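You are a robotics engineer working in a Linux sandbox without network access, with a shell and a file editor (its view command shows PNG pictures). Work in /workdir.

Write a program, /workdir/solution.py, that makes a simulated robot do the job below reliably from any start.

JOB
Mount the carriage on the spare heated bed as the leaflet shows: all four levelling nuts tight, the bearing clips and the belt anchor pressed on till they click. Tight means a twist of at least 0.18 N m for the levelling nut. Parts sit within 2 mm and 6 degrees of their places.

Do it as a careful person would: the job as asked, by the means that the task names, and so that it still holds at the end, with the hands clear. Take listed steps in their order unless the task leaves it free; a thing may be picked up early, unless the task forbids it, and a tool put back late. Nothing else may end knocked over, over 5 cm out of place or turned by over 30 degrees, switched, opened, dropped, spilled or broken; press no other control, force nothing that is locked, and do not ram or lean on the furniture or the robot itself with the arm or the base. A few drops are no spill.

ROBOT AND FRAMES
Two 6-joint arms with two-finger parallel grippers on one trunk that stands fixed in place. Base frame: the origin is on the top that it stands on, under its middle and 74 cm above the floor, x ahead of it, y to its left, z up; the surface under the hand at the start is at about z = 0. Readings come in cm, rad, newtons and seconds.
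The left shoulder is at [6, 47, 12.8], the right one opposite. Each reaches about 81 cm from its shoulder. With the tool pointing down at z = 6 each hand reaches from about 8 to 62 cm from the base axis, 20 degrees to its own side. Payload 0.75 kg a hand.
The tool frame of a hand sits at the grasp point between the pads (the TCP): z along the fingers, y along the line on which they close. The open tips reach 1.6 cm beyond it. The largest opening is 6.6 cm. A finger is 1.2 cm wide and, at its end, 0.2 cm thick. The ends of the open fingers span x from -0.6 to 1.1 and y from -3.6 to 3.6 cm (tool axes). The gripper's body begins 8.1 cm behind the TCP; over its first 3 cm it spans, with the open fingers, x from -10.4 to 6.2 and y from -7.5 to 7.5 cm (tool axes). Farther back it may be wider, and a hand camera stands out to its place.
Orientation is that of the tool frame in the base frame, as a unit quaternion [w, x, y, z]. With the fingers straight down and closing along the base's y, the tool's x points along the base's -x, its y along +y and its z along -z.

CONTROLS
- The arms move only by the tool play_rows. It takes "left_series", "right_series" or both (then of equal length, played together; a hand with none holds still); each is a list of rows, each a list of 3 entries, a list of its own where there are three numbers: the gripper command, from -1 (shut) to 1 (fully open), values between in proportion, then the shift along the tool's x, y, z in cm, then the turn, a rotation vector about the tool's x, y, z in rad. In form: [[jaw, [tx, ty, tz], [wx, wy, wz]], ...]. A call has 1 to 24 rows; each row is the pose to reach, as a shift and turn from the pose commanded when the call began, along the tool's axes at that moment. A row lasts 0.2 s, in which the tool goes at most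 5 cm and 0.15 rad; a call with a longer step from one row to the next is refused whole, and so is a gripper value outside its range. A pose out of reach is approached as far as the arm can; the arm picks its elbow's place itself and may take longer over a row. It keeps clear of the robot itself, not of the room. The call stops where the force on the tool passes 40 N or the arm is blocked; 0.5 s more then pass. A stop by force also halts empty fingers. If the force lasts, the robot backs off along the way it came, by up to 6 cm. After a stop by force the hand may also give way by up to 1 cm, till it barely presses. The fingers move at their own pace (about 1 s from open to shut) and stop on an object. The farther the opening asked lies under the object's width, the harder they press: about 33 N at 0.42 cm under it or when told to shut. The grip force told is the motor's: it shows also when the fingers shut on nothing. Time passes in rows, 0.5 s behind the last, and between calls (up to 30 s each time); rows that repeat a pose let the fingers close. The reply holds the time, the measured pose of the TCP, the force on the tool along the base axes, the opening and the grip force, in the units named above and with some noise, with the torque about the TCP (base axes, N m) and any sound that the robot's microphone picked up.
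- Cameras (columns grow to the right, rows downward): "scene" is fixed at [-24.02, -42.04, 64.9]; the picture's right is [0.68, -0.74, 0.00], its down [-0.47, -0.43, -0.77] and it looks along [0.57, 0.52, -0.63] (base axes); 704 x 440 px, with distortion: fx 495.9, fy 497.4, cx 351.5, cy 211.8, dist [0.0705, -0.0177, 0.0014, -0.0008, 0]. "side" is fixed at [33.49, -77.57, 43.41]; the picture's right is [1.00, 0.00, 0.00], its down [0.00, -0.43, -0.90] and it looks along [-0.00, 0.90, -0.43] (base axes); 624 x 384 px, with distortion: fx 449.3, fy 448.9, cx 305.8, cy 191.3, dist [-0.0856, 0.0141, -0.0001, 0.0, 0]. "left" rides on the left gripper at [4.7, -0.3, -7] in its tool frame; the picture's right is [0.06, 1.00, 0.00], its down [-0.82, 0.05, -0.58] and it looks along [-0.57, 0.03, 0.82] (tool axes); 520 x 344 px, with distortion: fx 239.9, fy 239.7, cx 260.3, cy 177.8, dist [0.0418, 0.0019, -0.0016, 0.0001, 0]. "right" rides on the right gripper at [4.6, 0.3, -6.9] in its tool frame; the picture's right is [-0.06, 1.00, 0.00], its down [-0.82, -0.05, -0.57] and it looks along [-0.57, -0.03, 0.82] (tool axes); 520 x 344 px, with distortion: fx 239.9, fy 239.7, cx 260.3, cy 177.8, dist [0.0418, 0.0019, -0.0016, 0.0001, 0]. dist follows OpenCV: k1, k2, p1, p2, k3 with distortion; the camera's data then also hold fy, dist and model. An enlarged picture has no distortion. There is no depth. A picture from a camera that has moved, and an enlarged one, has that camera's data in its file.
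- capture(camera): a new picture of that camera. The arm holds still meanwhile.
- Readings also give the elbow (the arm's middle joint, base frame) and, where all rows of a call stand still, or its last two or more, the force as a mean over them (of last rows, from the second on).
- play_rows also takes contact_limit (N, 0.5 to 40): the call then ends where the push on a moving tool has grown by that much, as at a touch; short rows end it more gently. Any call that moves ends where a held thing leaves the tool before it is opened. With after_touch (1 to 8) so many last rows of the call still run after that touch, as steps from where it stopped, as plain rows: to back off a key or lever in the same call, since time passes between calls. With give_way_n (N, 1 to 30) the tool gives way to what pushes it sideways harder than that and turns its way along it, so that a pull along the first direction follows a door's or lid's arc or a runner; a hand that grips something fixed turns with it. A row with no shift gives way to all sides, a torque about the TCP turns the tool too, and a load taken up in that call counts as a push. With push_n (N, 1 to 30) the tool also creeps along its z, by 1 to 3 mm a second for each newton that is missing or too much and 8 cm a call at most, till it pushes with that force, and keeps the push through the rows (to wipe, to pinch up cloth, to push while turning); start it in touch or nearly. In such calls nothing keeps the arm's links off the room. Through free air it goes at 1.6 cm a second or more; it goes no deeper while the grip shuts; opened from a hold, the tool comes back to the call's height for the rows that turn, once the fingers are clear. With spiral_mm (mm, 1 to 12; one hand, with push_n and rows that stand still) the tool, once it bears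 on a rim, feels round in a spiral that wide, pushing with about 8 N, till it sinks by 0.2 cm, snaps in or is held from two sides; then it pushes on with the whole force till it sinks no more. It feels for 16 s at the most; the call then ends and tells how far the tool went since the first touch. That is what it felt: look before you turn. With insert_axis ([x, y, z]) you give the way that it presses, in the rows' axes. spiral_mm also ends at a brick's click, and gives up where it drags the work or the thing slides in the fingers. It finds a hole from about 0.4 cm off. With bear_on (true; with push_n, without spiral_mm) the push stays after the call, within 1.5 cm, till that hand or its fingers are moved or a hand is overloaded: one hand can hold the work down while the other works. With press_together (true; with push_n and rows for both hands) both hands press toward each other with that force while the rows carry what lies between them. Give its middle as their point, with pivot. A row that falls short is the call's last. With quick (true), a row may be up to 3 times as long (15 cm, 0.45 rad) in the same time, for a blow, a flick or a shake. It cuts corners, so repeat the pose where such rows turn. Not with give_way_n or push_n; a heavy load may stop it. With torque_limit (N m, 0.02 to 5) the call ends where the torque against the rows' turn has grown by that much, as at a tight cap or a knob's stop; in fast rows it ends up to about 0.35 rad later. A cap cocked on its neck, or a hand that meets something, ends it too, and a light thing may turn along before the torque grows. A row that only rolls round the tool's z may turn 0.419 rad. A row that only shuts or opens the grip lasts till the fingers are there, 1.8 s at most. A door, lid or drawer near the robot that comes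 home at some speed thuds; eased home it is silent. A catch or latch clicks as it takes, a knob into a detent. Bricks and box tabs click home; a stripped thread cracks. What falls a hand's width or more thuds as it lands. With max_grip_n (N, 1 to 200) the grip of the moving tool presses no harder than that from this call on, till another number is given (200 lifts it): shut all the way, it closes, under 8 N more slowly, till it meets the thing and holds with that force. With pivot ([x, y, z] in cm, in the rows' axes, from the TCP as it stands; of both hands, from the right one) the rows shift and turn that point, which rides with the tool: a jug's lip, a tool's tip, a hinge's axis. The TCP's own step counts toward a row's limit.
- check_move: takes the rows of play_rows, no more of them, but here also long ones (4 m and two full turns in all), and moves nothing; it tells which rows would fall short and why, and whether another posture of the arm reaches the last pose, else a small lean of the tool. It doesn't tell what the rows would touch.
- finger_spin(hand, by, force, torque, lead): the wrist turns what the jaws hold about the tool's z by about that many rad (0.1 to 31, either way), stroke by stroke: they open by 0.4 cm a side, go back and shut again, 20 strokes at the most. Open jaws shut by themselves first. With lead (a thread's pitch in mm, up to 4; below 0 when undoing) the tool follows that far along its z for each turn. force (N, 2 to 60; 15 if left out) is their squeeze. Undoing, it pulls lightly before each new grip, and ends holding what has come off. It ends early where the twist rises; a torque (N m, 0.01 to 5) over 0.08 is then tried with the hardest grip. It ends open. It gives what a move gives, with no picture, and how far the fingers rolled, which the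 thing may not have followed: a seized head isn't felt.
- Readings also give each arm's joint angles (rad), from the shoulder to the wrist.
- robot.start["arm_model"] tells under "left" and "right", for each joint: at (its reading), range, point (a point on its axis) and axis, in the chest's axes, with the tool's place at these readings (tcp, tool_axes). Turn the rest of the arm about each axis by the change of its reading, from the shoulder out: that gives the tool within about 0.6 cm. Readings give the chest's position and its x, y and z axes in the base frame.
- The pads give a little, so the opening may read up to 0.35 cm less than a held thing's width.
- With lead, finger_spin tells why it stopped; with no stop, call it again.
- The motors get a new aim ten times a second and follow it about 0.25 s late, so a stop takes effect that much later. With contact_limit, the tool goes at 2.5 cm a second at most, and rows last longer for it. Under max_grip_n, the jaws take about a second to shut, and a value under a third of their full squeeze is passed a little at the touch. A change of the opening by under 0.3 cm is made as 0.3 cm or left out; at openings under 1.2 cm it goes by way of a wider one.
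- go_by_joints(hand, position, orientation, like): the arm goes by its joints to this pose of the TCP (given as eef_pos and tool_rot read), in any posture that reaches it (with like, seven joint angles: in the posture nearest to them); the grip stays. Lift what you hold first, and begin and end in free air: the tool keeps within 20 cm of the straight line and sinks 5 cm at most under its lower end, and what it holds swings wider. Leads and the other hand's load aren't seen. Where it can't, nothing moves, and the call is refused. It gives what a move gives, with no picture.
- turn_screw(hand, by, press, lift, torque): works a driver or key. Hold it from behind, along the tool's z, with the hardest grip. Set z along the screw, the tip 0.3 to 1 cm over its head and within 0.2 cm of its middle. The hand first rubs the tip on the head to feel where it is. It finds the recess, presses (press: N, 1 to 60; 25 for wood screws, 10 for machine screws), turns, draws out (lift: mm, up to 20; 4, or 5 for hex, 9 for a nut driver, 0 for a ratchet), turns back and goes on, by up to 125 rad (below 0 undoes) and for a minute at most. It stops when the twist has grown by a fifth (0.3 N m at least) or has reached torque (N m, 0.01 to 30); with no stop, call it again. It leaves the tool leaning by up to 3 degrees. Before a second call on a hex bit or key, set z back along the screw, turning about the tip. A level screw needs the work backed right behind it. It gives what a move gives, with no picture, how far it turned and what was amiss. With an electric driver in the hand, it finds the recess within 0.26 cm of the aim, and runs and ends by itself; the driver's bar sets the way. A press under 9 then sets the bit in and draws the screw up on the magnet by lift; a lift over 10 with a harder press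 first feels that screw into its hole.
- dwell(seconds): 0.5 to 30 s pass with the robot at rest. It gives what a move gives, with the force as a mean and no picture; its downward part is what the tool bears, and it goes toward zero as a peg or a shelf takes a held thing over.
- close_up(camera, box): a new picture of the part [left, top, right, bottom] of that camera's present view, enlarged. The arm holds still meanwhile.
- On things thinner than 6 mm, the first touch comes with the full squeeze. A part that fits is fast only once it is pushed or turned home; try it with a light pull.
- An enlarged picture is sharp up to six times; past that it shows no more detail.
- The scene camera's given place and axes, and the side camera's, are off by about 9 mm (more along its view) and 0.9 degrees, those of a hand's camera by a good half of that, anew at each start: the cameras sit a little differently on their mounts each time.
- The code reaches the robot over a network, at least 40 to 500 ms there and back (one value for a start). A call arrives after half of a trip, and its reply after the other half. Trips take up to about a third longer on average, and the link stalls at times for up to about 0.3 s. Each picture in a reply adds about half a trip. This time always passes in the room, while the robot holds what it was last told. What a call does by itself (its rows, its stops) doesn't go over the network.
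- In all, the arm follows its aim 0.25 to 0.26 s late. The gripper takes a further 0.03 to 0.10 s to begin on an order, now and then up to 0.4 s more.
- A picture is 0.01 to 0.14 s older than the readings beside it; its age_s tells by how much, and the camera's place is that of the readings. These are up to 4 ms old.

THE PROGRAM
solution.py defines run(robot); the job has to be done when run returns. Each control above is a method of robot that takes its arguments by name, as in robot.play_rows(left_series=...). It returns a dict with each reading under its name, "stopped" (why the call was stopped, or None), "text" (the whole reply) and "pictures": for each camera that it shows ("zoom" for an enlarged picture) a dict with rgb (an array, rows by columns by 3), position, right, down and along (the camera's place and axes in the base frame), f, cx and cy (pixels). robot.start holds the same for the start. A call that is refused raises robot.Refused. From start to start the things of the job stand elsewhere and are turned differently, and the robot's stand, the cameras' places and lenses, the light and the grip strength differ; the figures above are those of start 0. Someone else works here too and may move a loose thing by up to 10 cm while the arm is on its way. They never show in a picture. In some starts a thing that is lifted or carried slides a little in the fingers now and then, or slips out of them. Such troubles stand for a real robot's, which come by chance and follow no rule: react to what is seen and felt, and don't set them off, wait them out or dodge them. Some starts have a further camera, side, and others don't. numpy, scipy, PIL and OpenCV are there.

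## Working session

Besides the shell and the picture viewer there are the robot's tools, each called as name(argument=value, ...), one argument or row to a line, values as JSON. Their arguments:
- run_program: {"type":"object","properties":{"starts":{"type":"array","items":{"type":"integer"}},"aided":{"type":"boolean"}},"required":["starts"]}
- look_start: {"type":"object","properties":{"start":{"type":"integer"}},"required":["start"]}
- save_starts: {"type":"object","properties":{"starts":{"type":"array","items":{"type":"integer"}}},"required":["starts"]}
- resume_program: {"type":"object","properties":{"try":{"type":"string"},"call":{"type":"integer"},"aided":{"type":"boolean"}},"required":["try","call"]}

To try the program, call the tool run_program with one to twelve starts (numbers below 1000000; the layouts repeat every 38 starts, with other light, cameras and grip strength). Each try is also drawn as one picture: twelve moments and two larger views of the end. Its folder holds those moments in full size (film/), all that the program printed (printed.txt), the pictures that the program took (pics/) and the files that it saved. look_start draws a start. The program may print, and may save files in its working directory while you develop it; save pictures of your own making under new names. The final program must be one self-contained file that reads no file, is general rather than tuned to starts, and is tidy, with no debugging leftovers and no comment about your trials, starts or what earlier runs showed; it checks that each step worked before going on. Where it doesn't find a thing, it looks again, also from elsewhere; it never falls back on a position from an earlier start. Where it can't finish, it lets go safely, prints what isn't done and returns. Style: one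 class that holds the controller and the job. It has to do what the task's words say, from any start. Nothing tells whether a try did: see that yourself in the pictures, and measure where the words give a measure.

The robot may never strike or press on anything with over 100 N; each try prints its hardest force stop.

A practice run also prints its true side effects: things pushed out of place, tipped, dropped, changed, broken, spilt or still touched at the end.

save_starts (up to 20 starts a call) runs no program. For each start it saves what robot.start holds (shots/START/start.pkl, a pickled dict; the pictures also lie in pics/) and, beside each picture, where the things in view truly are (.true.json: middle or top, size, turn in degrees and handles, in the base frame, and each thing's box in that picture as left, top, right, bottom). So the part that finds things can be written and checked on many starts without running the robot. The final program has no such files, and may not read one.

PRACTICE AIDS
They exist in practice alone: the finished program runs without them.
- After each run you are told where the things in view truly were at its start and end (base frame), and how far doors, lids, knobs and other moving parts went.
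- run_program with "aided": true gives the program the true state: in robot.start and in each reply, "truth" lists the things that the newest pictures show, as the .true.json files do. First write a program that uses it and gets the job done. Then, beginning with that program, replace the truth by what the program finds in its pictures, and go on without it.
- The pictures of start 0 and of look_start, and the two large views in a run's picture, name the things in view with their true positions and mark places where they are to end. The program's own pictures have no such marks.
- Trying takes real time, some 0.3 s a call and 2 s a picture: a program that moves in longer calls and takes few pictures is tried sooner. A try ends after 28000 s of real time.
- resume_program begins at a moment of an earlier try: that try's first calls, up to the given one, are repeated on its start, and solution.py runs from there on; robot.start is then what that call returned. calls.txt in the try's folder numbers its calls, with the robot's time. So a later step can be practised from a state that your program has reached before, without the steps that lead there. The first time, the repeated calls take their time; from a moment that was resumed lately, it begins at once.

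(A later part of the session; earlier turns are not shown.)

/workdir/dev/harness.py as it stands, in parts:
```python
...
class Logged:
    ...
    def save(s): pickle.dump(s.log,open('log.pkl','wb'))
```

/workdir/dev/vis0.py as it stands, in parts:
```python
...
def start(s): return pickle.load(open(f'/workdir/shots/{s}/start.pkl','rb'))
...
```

View /workdir/v/ends.png

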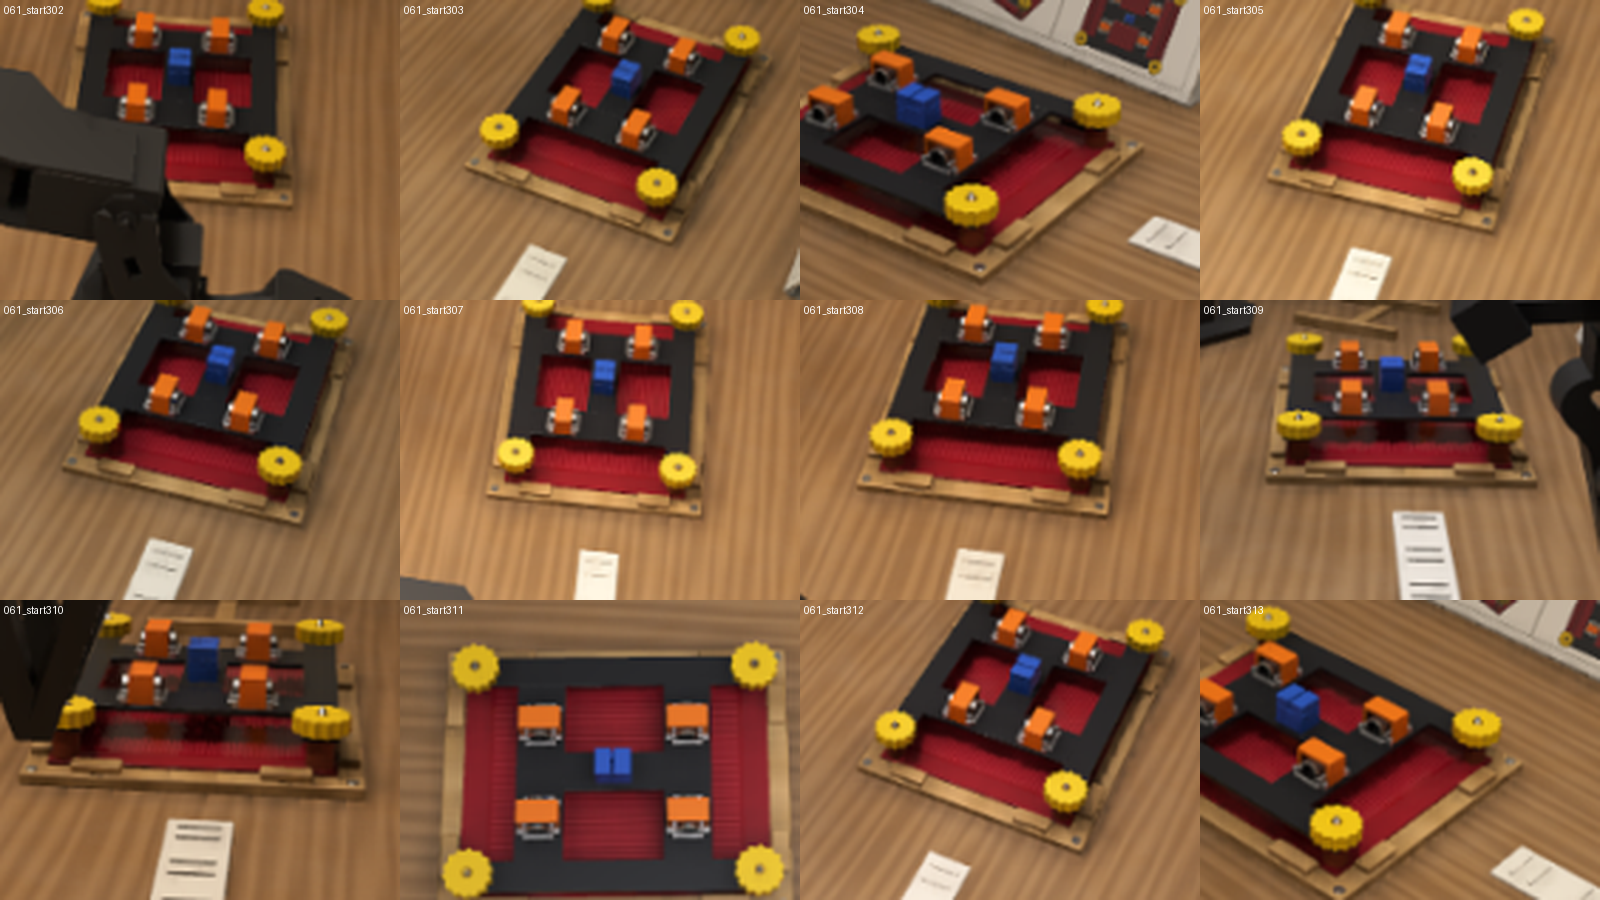

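```bash
cd /workdir; cat runs/061_start*/calls.txt | cut -d' ' -f4- | sort | uniq -c; grep -n "def look_for" -A32 solution.py; grep -n "def search" -A22 solution.py;  grep -n "def fit_part" -A70 solution.py; for d in runs/061_start*; do echo $d $(ls $d/pics | grep png | sed 's/.*_//' | sort | uniq -c | tr '\n' ' ') spins $(grep -c finger_spin $d/calls.txt); done
```

```text
   1058 capture
   1682 close_up
     85 go_by_joints
  16918 play_rows
1340:    def look_for(self, hand, part):
1341-        """Looks round the place of a part that is no longer there, from several sides if need be."""
1342-        self.forget(part)
1343-        if part.kind == "carriage":
1344-            self.find_carriage(part.pose[:2, 3])
1345-            return
1346-        if part.pose[2, 3] > 0.6 and self.off_nest(part.pose[:3, 3]) < 3 and self.find_fallen(hand, part.kind):
1347-            return
1348-        known = len(self.loose(part.kind))
1349-        for spin in heading(self.tool(hand) @ DOWN) + np.array([0, 1.6, -1.6, 3.1]):
1350-            view = self.look_at(hand, part.pose[:2, 3], 21, spin, 5)
1351-            if view:
1352-                self.notice(view)
1353-            if len(self.loose(part.kind)) > known:
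1354-                return
1355-
1356-    def strays(self, view, kind):
1357-        """The likeliest guesses at a part that a picture shows loose on the bed, the plate or a cradle."""
1358-        floors = (0, PLATE_HEIGHT, PLATE_HEIGHT + 0.85)
1359-        if kind == "bearing":
1360-            found = [find_bearing(view, self.bed @ shift(2.2 * x, 2.2 * y, floor), rest)
1361-                     for x, y, floor, rest in product(range(-5, 6), range(-4, 5), floors[:2], RESTS[kind])]
1362-        else:
1363-            found = [guess for border, floor in product(patches(view, kind), floors)
1364-                     for guess in guesses(view, border, kind, BED_HEIGHT + floor)[:1]]
1365-        found = [guess for guess in found
1366-                 if self.off_nest(guess.pose[:3, 3]) < 0 and shows(view, project(view, guess.pose, (0, 0, 1)))]
1367-        # Many a dark gap looks like the end of a standing bearing.
1368-        return sorted(found, key=lambda guess: 0.3 * guess.rest.round - guess.share)[:6]
1369-
1370-    def find_fallen(self, hand, kind, drags=3):
1371-        """Looks at the work from several sides. Tells whether two close pictures agree on a part that lies on it.
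1372-
1329:    def search(self, kind, thorough):
1330-        """Looks for a kind of part all over the table and, if need be, on the work and among the poorer matches."""
1331-        if kind == "carriage":
1332-            self.find_carriage()
1333-            return
1334-        views = [view for hand in SIDE for view in self.survey(hand)]
1335-        self.take_stock(views)
1336-        if (thorough or not self.loose(kind)) and not self.find_fallen("right" if self.surveys % 2 else "left", kind):
1337-            for view in views:
1338-                self.notice(view, [kind], 0.33)
1339-
1340-    def look_for(self, hand, part):
1341-        """Looks round the place of a part that is no longer there, from several sides if need be."""
1342-        self.forget(part)
1343-        if part.kind == "carriage":
1344-            self.find_carriage(part.pose[:2, 3])
1345-            return
1346-        if part.pose[2, 3] > 0.6 and self.off_nest(part.pose[:3, 3]) < 3 and self.find_fallen(hand, part.kind):
1347-            return
1348-        known = len(self.loose(part.kind))
1349-        for spin in heading(self.tool(hand) @ DOWN) + np.array([0, 1.6, -1.6, 3.1]):
1350-            view = self.look_at(hand, part.pose[:2, 3], 21, spin, 5)
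1351-            if view:
1955:    def fit_part(self, hand, seat):
1956-        """Puts the held part in its seat. Tells whether it sits there; if not, it goes back on the table."""
1957-        held = self.arms[hand].held
1958-        place = self.engage(hand, seat)
1959-        if place is not None:
1960-            if held.kind in ("spacer", "carriage"):
1961-                self.line(hand, place @ shift(z=0.5) @ inv(held.offset), speed=4)
1962-            if held.kind in ("carriage", "nut"):
1963-                self.feel_down(hand, held.offset, place[2, 3] - 0.3)
1964-            self.relax(hand)
1965-            self.let_go(hand)
1966-            part = Record(kind=held.kind, rest=held.rest, pose=seat)
1967-            if self.make_fast(hand, part):
1968-                self.mounted.append(part)
1969-                return True
1970-            part.pose = place
1971-            if part.rest is RESTS["nut"][0] or not self.take_back(hand, part, held.grip):
1972-                self.look_for(hand, part)
1973-                return False
1974-            self.arms[hand].held.origin = held.origin
1975-        self.put_down(hand, {})
1976-        return False
1977-
1978-    # ---- the job
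1979-
1980-    def mount_part(self, kind, seat):
1981-        for _ in range(6):
1982-            try:
1983-                if self.fit_part(self.fetch(kind, seat), seat):
1984-                    return
1985-            except InterruptedError as slip:
1986-                hand = next(hand for hand, arm in self.arms.items() if arm.held)
1987-                part = Record(kind=kind, pose=self.tool(hand) @ self.arms[hand].held.offset)
1988-                self.let_go(hand)
1989-                self.look_for(hand, part)
1990-        raise RuntimeError(f"a {kind} could not be fitted")
1991-
1992-    def prepare(self):
1993-        """Calibrates both arms and finds the parts."""
1994-        for hand in SIDE:
1995-            self.resync(hand)
1996-        self.park("right")
1997-        self.find_bed()
1998-        views = []
1999-        for hand in SIDE:
2000-            self.calibrate(hand)
2001-            self.adjust()
2002-            views += self.survey(hand)
2003-            if hand == "left":
2004-                self.find_carriage()
2005-        self.take_stock(views)
2006-
2007-    def clear_hands(self):
2008-        """Sets down what the hands still hold, and takes them out of the way."""
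2009-        for hand, arm in sorted(self.arms.items(), key=lambda item: self.tool(item[0])[2, 3]):
2010-            try:
2011-                if arm.held:
2012-                    self.line(hand, shift(z=3) @ self.tool(hand), speed=6)
2013-                    self.put_down(hand, {})
2014-                elif self.width(hand) > arm.opening + 0.5:
2015-                    self.let_go(hand)
2016-                self.park(hand)
2017-            except (InterruptedError, self.robot.Refused) as trouble:
2018-                arm.held = None
2019-                print(f"The {hand} hand could not be cleared: {trouble}")
2020-
2021-    def work(self):
2022-        """Does the whole job, or as much of it as can be done, and ends with the hands clear."""
2023-        try:
2024-            self.prepare()
2025-            for kind, seats in STEPS.items():
runs/061_start302 67 left.png 30 right.png 1 scene.png 1 side.png 142 zoom.png spins 0
runs/061_start303 49 left.png 32 right.png 1 scene.png 1 side.png 126 zoom.png spins 0
runs/061_start304 44 left.png 47 right.png 1 scene.png 1 side.png 122 zoom.png spins 0
runs/061_start305 73 left.png 66 right.png 1 scene.png 1 side.png 319 zoom.png spins 0
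runs/061_start306 62 left.png 27 right.png 1 scene.png 1 side.png 131 zoom.png spins 0
runs/061_start307 51 left.png 36 right.png 1 scene.png 1 side.png 125 zoom.png spins 0
runs/061_start308 54 left.png 42 right.png 1 scene.png 1 side.png 125 zoom.png spins 0
runs/061_start309 64 left.png 19 right.png 1 scene.png 1 side.png 113 zoom.png spins 0
runs/061_start310 46 left.png 29 right.png 1 scene.png 1 side.png 115 zoom.png spins 0
runs/061_start311 47 left.png 34 right.png 1 scene.png 1 side.png 120 zoom.png spins 0
runs/061_start312 59 left.png 21 right.png 1 scene.png 1 side.png 114 zoom.png spins 0
runs/061_start313 54 left.png 29 right.png 1 scene.png 1 side.png 130 zoom.png spins 0
```

```bash
cd /workdir; python - <<'E'
from PIL import Image
import glob
fs=sorted(glob.glob('runs/061_start307/film/*.png'));print(fs)
t={}
for l in open('runs/061_start307/calls.txt'):
    p=l.split();t[int(p[0])]=(float(p[1]),p[3])
ps=sorted(glob.glob('runs/061_start307/pics/*.png'),key=lambda p:int(p.split('/')[-1].split('_')[0]))
print([p.split('/')[-1] for p in ps[40:150]])
E
```

```text
['runs/061_start307/film/00_0s.png', 'runs/061_start307/film/01_60s.png', 'runs/061_start307/film/02_145s.png', 'runs/061_start307/film/03_235s.png', 'runs/061_start307/film/04_364s.png', 'runs/061_start307/film/05_556s.png', 'runs/061_start307/film/06_847s.png', 'runs/061_start307/film/07_1046s.png', 'runs/061_start307/film/08_1291s.png', 'runs/061_start307/film/09_1592s.png', 'runs/061_start307/film/10_2173s.png', 'runs/061_start307/film/11_2411s.png']
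['136_zoom.png', '140_zoom.png', '142_zoom.png', '175_zoom.png', '177_zoom.png', '190_left.png', '194_left.png', '195_zoom.png', '208_zoom.png', '213_zoom.png', '215_zoom.png', '229_right.png', '233_right.png', '234_zoom.png', '244_zoom.png', '249_zoom.png', '251_zoom.png', '282_zoom.png', '284_zoom.png', '297_left.png', '300_left.png', '301_zoom.png', '317_zoom.png', '321_left.png', '323_left.png', '340_left.png', '343_left.png', '355_left.png', '361_zoom.png', '363_zoom.png', '380_right.png', '383_right.png', '384_zoom.png', '396_right.png', '397_zoom.png', '407_right.png', '408_zoom.png', '424_zoom.png', '434_zoom.png', '461_zoom.png', '477_zoom.png', '493_zoom.png', '505_zoom.png', '518_zoom.png', '537_zoom.png', '552_zoom.png', '591_zoom.png', '593_zoom.png', '606_left.png', '609_left.png', '610_zoom.png', '625_zoom.png', '632_zoom.png', '644_zoom.png', '653_zoom.png', '661_zoom.png', '669_zoom.png', '678_zoom.png', '686_zoom.png', '696_zoom.png', '722_zoom.png', '724_zoom.png', '736_right.png', '739_right.png', '740_zoom.png', '754_zoom.png', '763_zoom.png', '774_zoom.png', '783_zoom.png', '793_zoom.png', '804_zoom.png', '814_zoom.png', '837_zoom.png', '848_zoom.png', '869_zoom.png', '871_zoom.png', '884_left.png', '887_left.png', '888_zoom.png', '897_left.png', '898_zoom.png', '913_zoom.png', '921_zoom.png', '937_zoom.png', '946_zoom.png', '954_zoom.png', '962_zoom.png', '975_zoom.png', '984_zoom.png', '992_zoom.png', '1006_zoom.png', '1034_zoom.png', '1040_zoom.png', '1054_left.png', '1057_left.png', '1058_zoom.png', '1065_zoom.png', '1069_zoom.png', '1071_zoom.png', '1086_left.png', '1090_left.png', '1091_zoom.png', '1102_zoom.png', '1109_zoom.png', '1111_zoom.png', '1126_right.png', '1129_right.png', '1130_zoom.png', '1140_zoom.png', '1145_zoom.png']
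```

```bash
cd /workdir; cat > dev/sheet.py <<'E'
import sys,glob
from PIL import Image,ImageDraw
d,lo,hi,kinds,cols,w=sys.argv[1],int(sys.argv[2]),int(sys.argv[3]),sys.argv[4].split(','),int(sys.argv[5]),int(sys.argv[6])
num=lambda p:int(p.split('/')[-1].split('_')[0])
ps=[p for p in sorted(glob.glob(f'/workdir/runs/{d}/pics/*.png'),key=num) if lo<=num(p)<=hi and p.split('_')[-1][:-4] in kinds]
h=w*344//520
s=Image.new('RGB',(w*cols,h*((len(ps)+cols-1)//cols)))
for i,p in enumerate(ps):
    im=Image.open(p).convert('RGB');im.thumbnail((w,h));ImageDraw.Draw(im).text((2,2),p.split('/')[-1][:-4],fill='cyan');s.paste(im,(i%cols*w,i//cols*h))
s.save(sys.argv[7]);print(len(ps),s.size)
E
python dev/sheet.py 061_start307 280 365 left,right,zoom 4 400 v/s307.png; python - <<'E'
import glob
num=lambda p:int(p.split('/')[-1].split('_')[0])
for d in sorted(glob.glob('/workdir/runs/061_start*')):
    ps=sorted(glob.glob(d+'/pics/*.png'),key=num)
    print(d[-3:],''.join({'zoom':'.','left':'L','right':'R'}.get(p.split('_')[-1][:-4],'') for p in ps))
E
```

```text
13 (1600, 1056)
302 LRLLLLLLLLLLLLLLLLRRRRRRRRRRRRRR..RR....LL....RR......LL.L..LLLLL..RR.............LL............RR...............LL.............LL......LL.L.L....RR.R.R......LL.L.L....LL.....LL.L.L.L.L.L.L.L.L.L.L.L.L.L...LL......RR.R.....LL.L.L.L.....LL.
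303 LRLLLLLLLLLLLLLLLLRRRRRRRRRRRRRR.R..RR....LL....RR......LL..LLLLL..RR.................LL............RR..............LL.L.L............LL....LL....RR.R.R.R........LL......LL.L.L.L.....LL...RR.R.....LL.....LL.
304 LRLLLLLLLLLLLLLLLLRRRRRRRRRRRRRR..RR.R....LL.L....RR....LL..LLLLL..RR..................LL............RR.R.............RRR....LL.............RR....LL....RR.R...R.RRRR.RRR.RRRR....LL....LL...LL...RR.....LL.L.....LL.
305 LRLLLLLLLLLLLLLLLLRRRRRRRRRRRRRR..RR....LL....RR......LL.L.L..LLLLLLL..RR..............LL............RR...........LLLLLRRRRR..LL.............LL......LL....RR....RR..LLLLLRRRRRR.......R.......R.........R.........R..........R..........LLLLLRRRRRL.......L.......L.............L..................L...................L.........R.......R.......R...........R...........R..............R.................RRRR..RR.L.RR.RRRR......LL......LL.....LL.L.....LL.....LL...LL.
306 LRLLLLLLLLLLLLLLLLRRRRRRRRRRRRRR..RR...LL..LL....RR.R......LL..LLLLL..RR.R.............LL.L............RR...............LL.............LL.L......LL.L....RR......LL.L....LL.....LL.L.L.L.L.L.....LL.L.L.....LL.L.L.....LL.L.
307 LRLLLLLLLLLLLLLLLLLRRRRRRRRRRRRRR..RR......LL....RR......LL..LLLLL..RR.R.R............LL............RR............LL.L.............LL....LL....RR......LL.L.L......LL.L.....LL...RR.R.R.R.R.R.R.R.....LL.L.....LL.L.
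308 LRLLLLLLLLLLLLLLLLLRRRRRRRRRRRRRR..RR....LL....RR....LL..LLLLL..RR.......................LL............RR..............LLLLLRRRRR....LL.............RR......LL....RR.R......LL....LL...LL...RR.R.R.LLLLLRRRRR....LL.L.....LL.
309 LRLLLLLLLLLLLLLLLLLRRRRRRRRRRRRRR..LL....LL....RR......LL..LLLLLLLL..LL............LL............RR...............LL...........LLLL..LL....LL......LL.L......LL.L.L....LL.L...LL...LL.....LL.....LL.
310 LRLLLLLLLLLLLLLLLLLRRRRRRRRRRRRRRR..RR....LL....RR....LL.L..LLLLL..RR.................LL.............RR.............LL.............LL....LL....RR.R......LL......LL.....LL...RR.....LL.....LL.
311 LRLLLLLLLLLLLLLLLLRRRRRRRRRRRRRR..RR.R.R.R....LL....RR.R......LL..LLLLLLL..RR.R.............LL.............RR..............LL.............LL....LL....RR......LL......LL.L.....LL...RR.R.R.....LL.....LL.
312 LRLLLLLLLLLLLLLLLLRRRRRRRRRRRRRR..LL....LL....RR....LL..LLLLL..RR.............LL............RR..............LL............LL....LL....LL.L...LLLL....LL.L....LL.....LL.L.....LL.L.L.....LL.....LL.
313 LRLLLLLLLLLLLLLLLLRRRRRRRRRRRRRR..RR.R...L..LL....RR......LL..LLLLL..RR.R..............LL.L............RR.R................LL.............LL......LL....RR.R......LL......LL.L.....LL.L.L.L.....LL.L.....LL.L.....LL.
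```

View /workdir/v/s307.png

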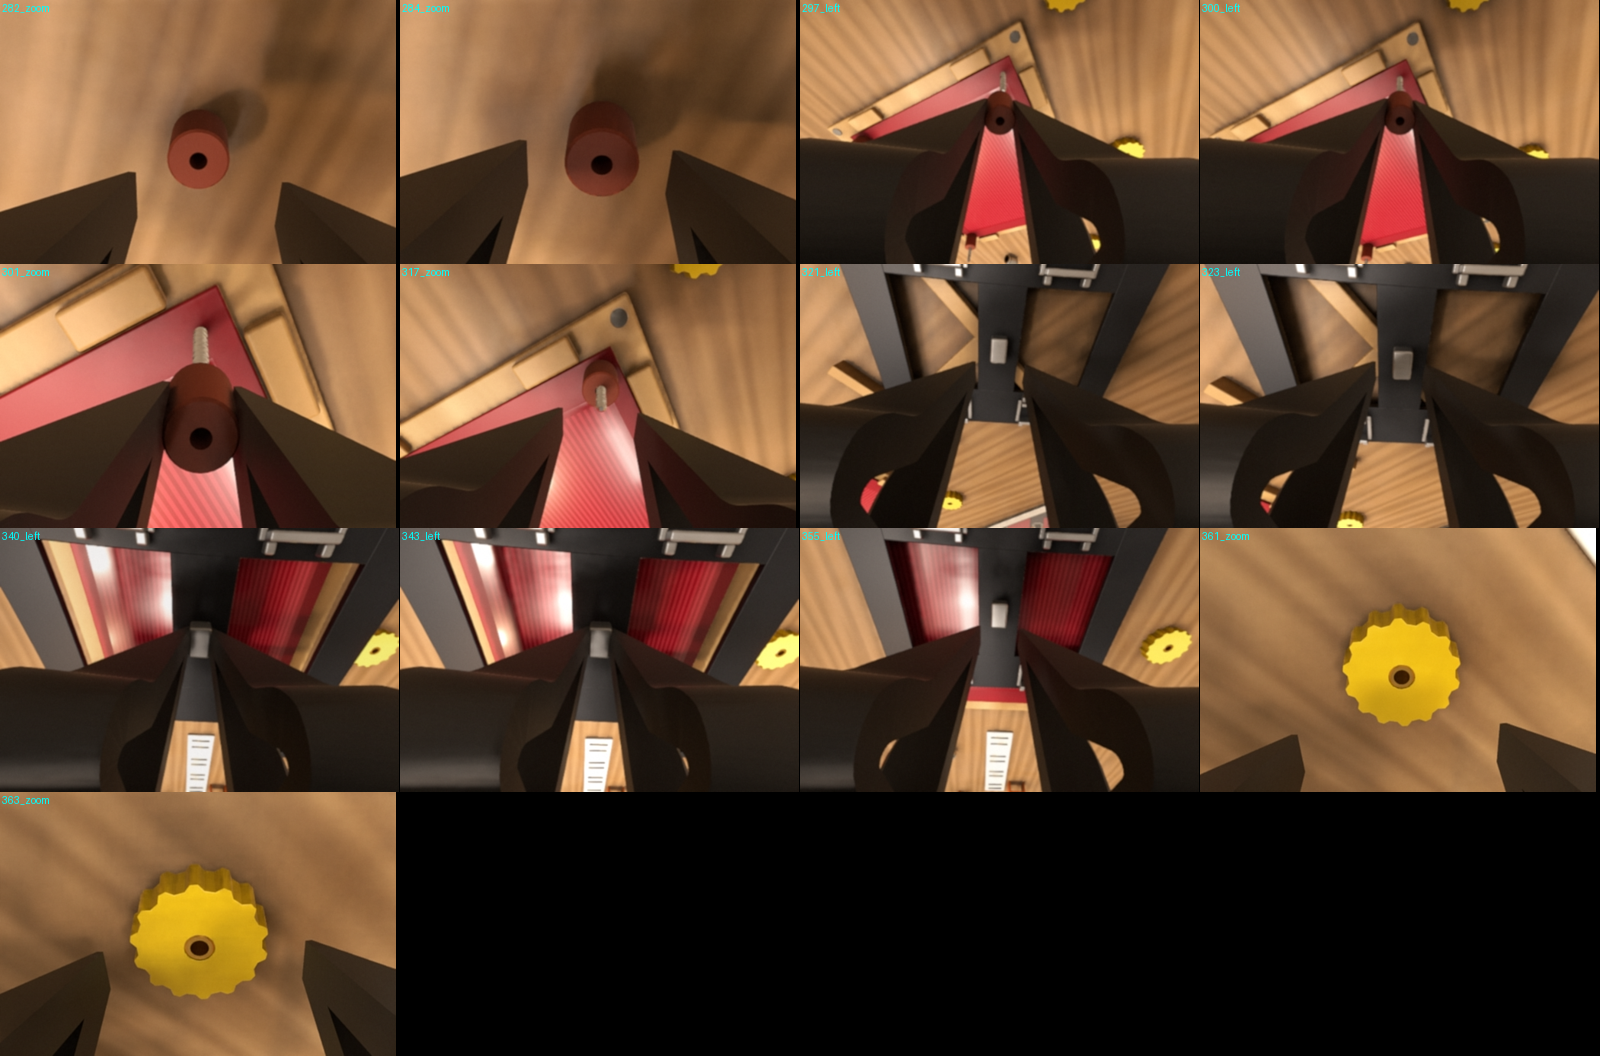

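```bash
cd /workdir; cat > dev/pick.py <<'E'
import sys,glob
from PIL import Image,ImageDraw
num=lambda p:int(p.split('/')[-1].split('_')[0])
out,cols,w=sys.argv[1],int(sys.argv[2]),int(sys.argv[3]);sel=[]
for a in sys.argv[4:]:
    d,r=a.split(':')
    ps=[p for p in sorted(glob.glob(f'/workdir/runs/{d}/pics/*.png'),key=num) if p.split('_')[-1][:-4] in('left','right','zoom')]
    for x in r.split(','):
        lo,hi=(x.split('-')*2)[:2];sel+=ps[int(lo):int(hi)+1]
h=w*344//520
s=Image.new('RGB',(w*cols,h*((len(sel)+cols-1)//cols)))
for i,p in enumerate(sel):
    im=Image.open(p).convert('RGB');im.thumbnail((w,h));ImageDraw.Draw(im).text((2,2),p.split('/')[-3][-3:]+' '+p.split('/')[-1][:-4],fill='cyan');s.paste(im,(i%cols*w,i//cols*h))
s.save(out);print(len(sel),s.size)
E
python - <<'E'
import glob,re
num=lambda p:int(p.split('/')[-1].split('_')[0])
for d in sorted(glob.glob('/workdir/runs/061_start*')):
    ps=sorted(glob.glob(d+'/pics/*.png'),key=num)
    s=''.join({'zoom':'.','left':'L','right':'R'}.get(p.split('_')[-1][:-4],'') for p in ps)
    print(d[-3:],[(m.start(),m.group()) for m in re.finditer(r'[LR]{3,}|\.\.\.[LR]\.\.',s) if m.start()>5])
E
python dev/pick.py v/a.png 6 280 061_start307:42-44 061_start304:153-177
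```

```text
302 [(60, 'LLLLL')]
303 [(60, 'LLLLL')]
304 [(60, 'LLLLL'), (118, 'RRR'), (161, 'RRRR'), (166, 'RRR'), (170, 'RRRR')]
305 [(62, 'LLLLLLL'), (114, 'LLLLLRRRRR'), (165, 'LLLLLRRRRRR'), (180, '...R..'), (188, '...R..'), (198, '...R..'), (208, '...R..'), (219, '...R..'), (233, 'LLLLLRRRRRL'), (248, '...L..'), (256, '...L..'), (270, '...L..'), (289, '...L..'), (309, '...L..'), (319, '...R..'), (327, '...R..'), (335, '...R..'), (347, '...R..'), (359, '...R..'), (374, '...R..'), (395, 'RRRR'), (409, 'RRRR')]
306 [(63, 'LLLLL')]
307 [(61, 'LLLLL')]
308 [(57, 'LLLLL'), (119, 'LLLLLRRRRR'), (195, 'LLLLLRRRRR')]
309 [(59, 'LLLLLLLL'), (127, 'LLLL')]
310 [(60, 'LLLLL')]
311 [(66, 'LLLLLLL')]
312 [(56, 'LLLLL'), (141, 'LLLL')]
313 [(38, '...L..'), (62, 'LLLLL')]
28 (1680, 925)
```

View /workdir/v/a.png

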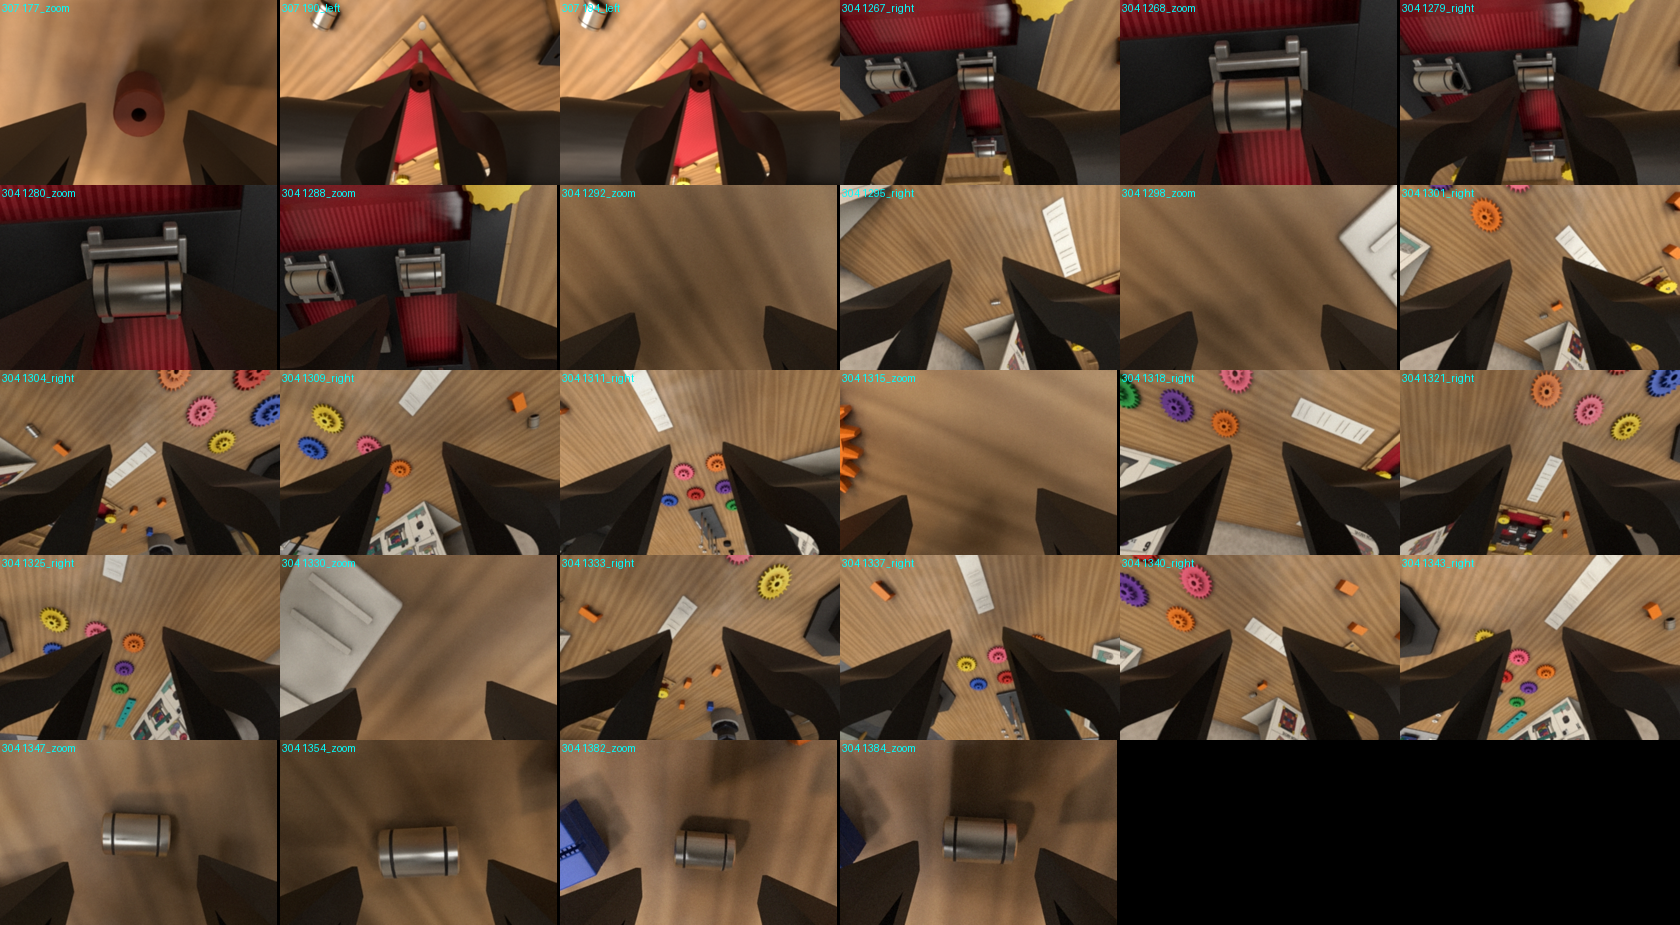

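```bash
cd /workdir; python dev/pick.py v/a.png 7 250 061_start307:45-46 061_start305:110-113,124-125,156-164,175,183,191,201,211,222,243,251,259,273,292,312,322,330,338,350,362,377,393-420; python dev/pick.py v/b.png 7 250 061_start308:116-118,129-132,188-194,205-210 061_start309:57-66,124-133 061_start312:136-148 061_start313:34-43
```

```text
63 (1750, 1485)
63 (1750, 1485)
```

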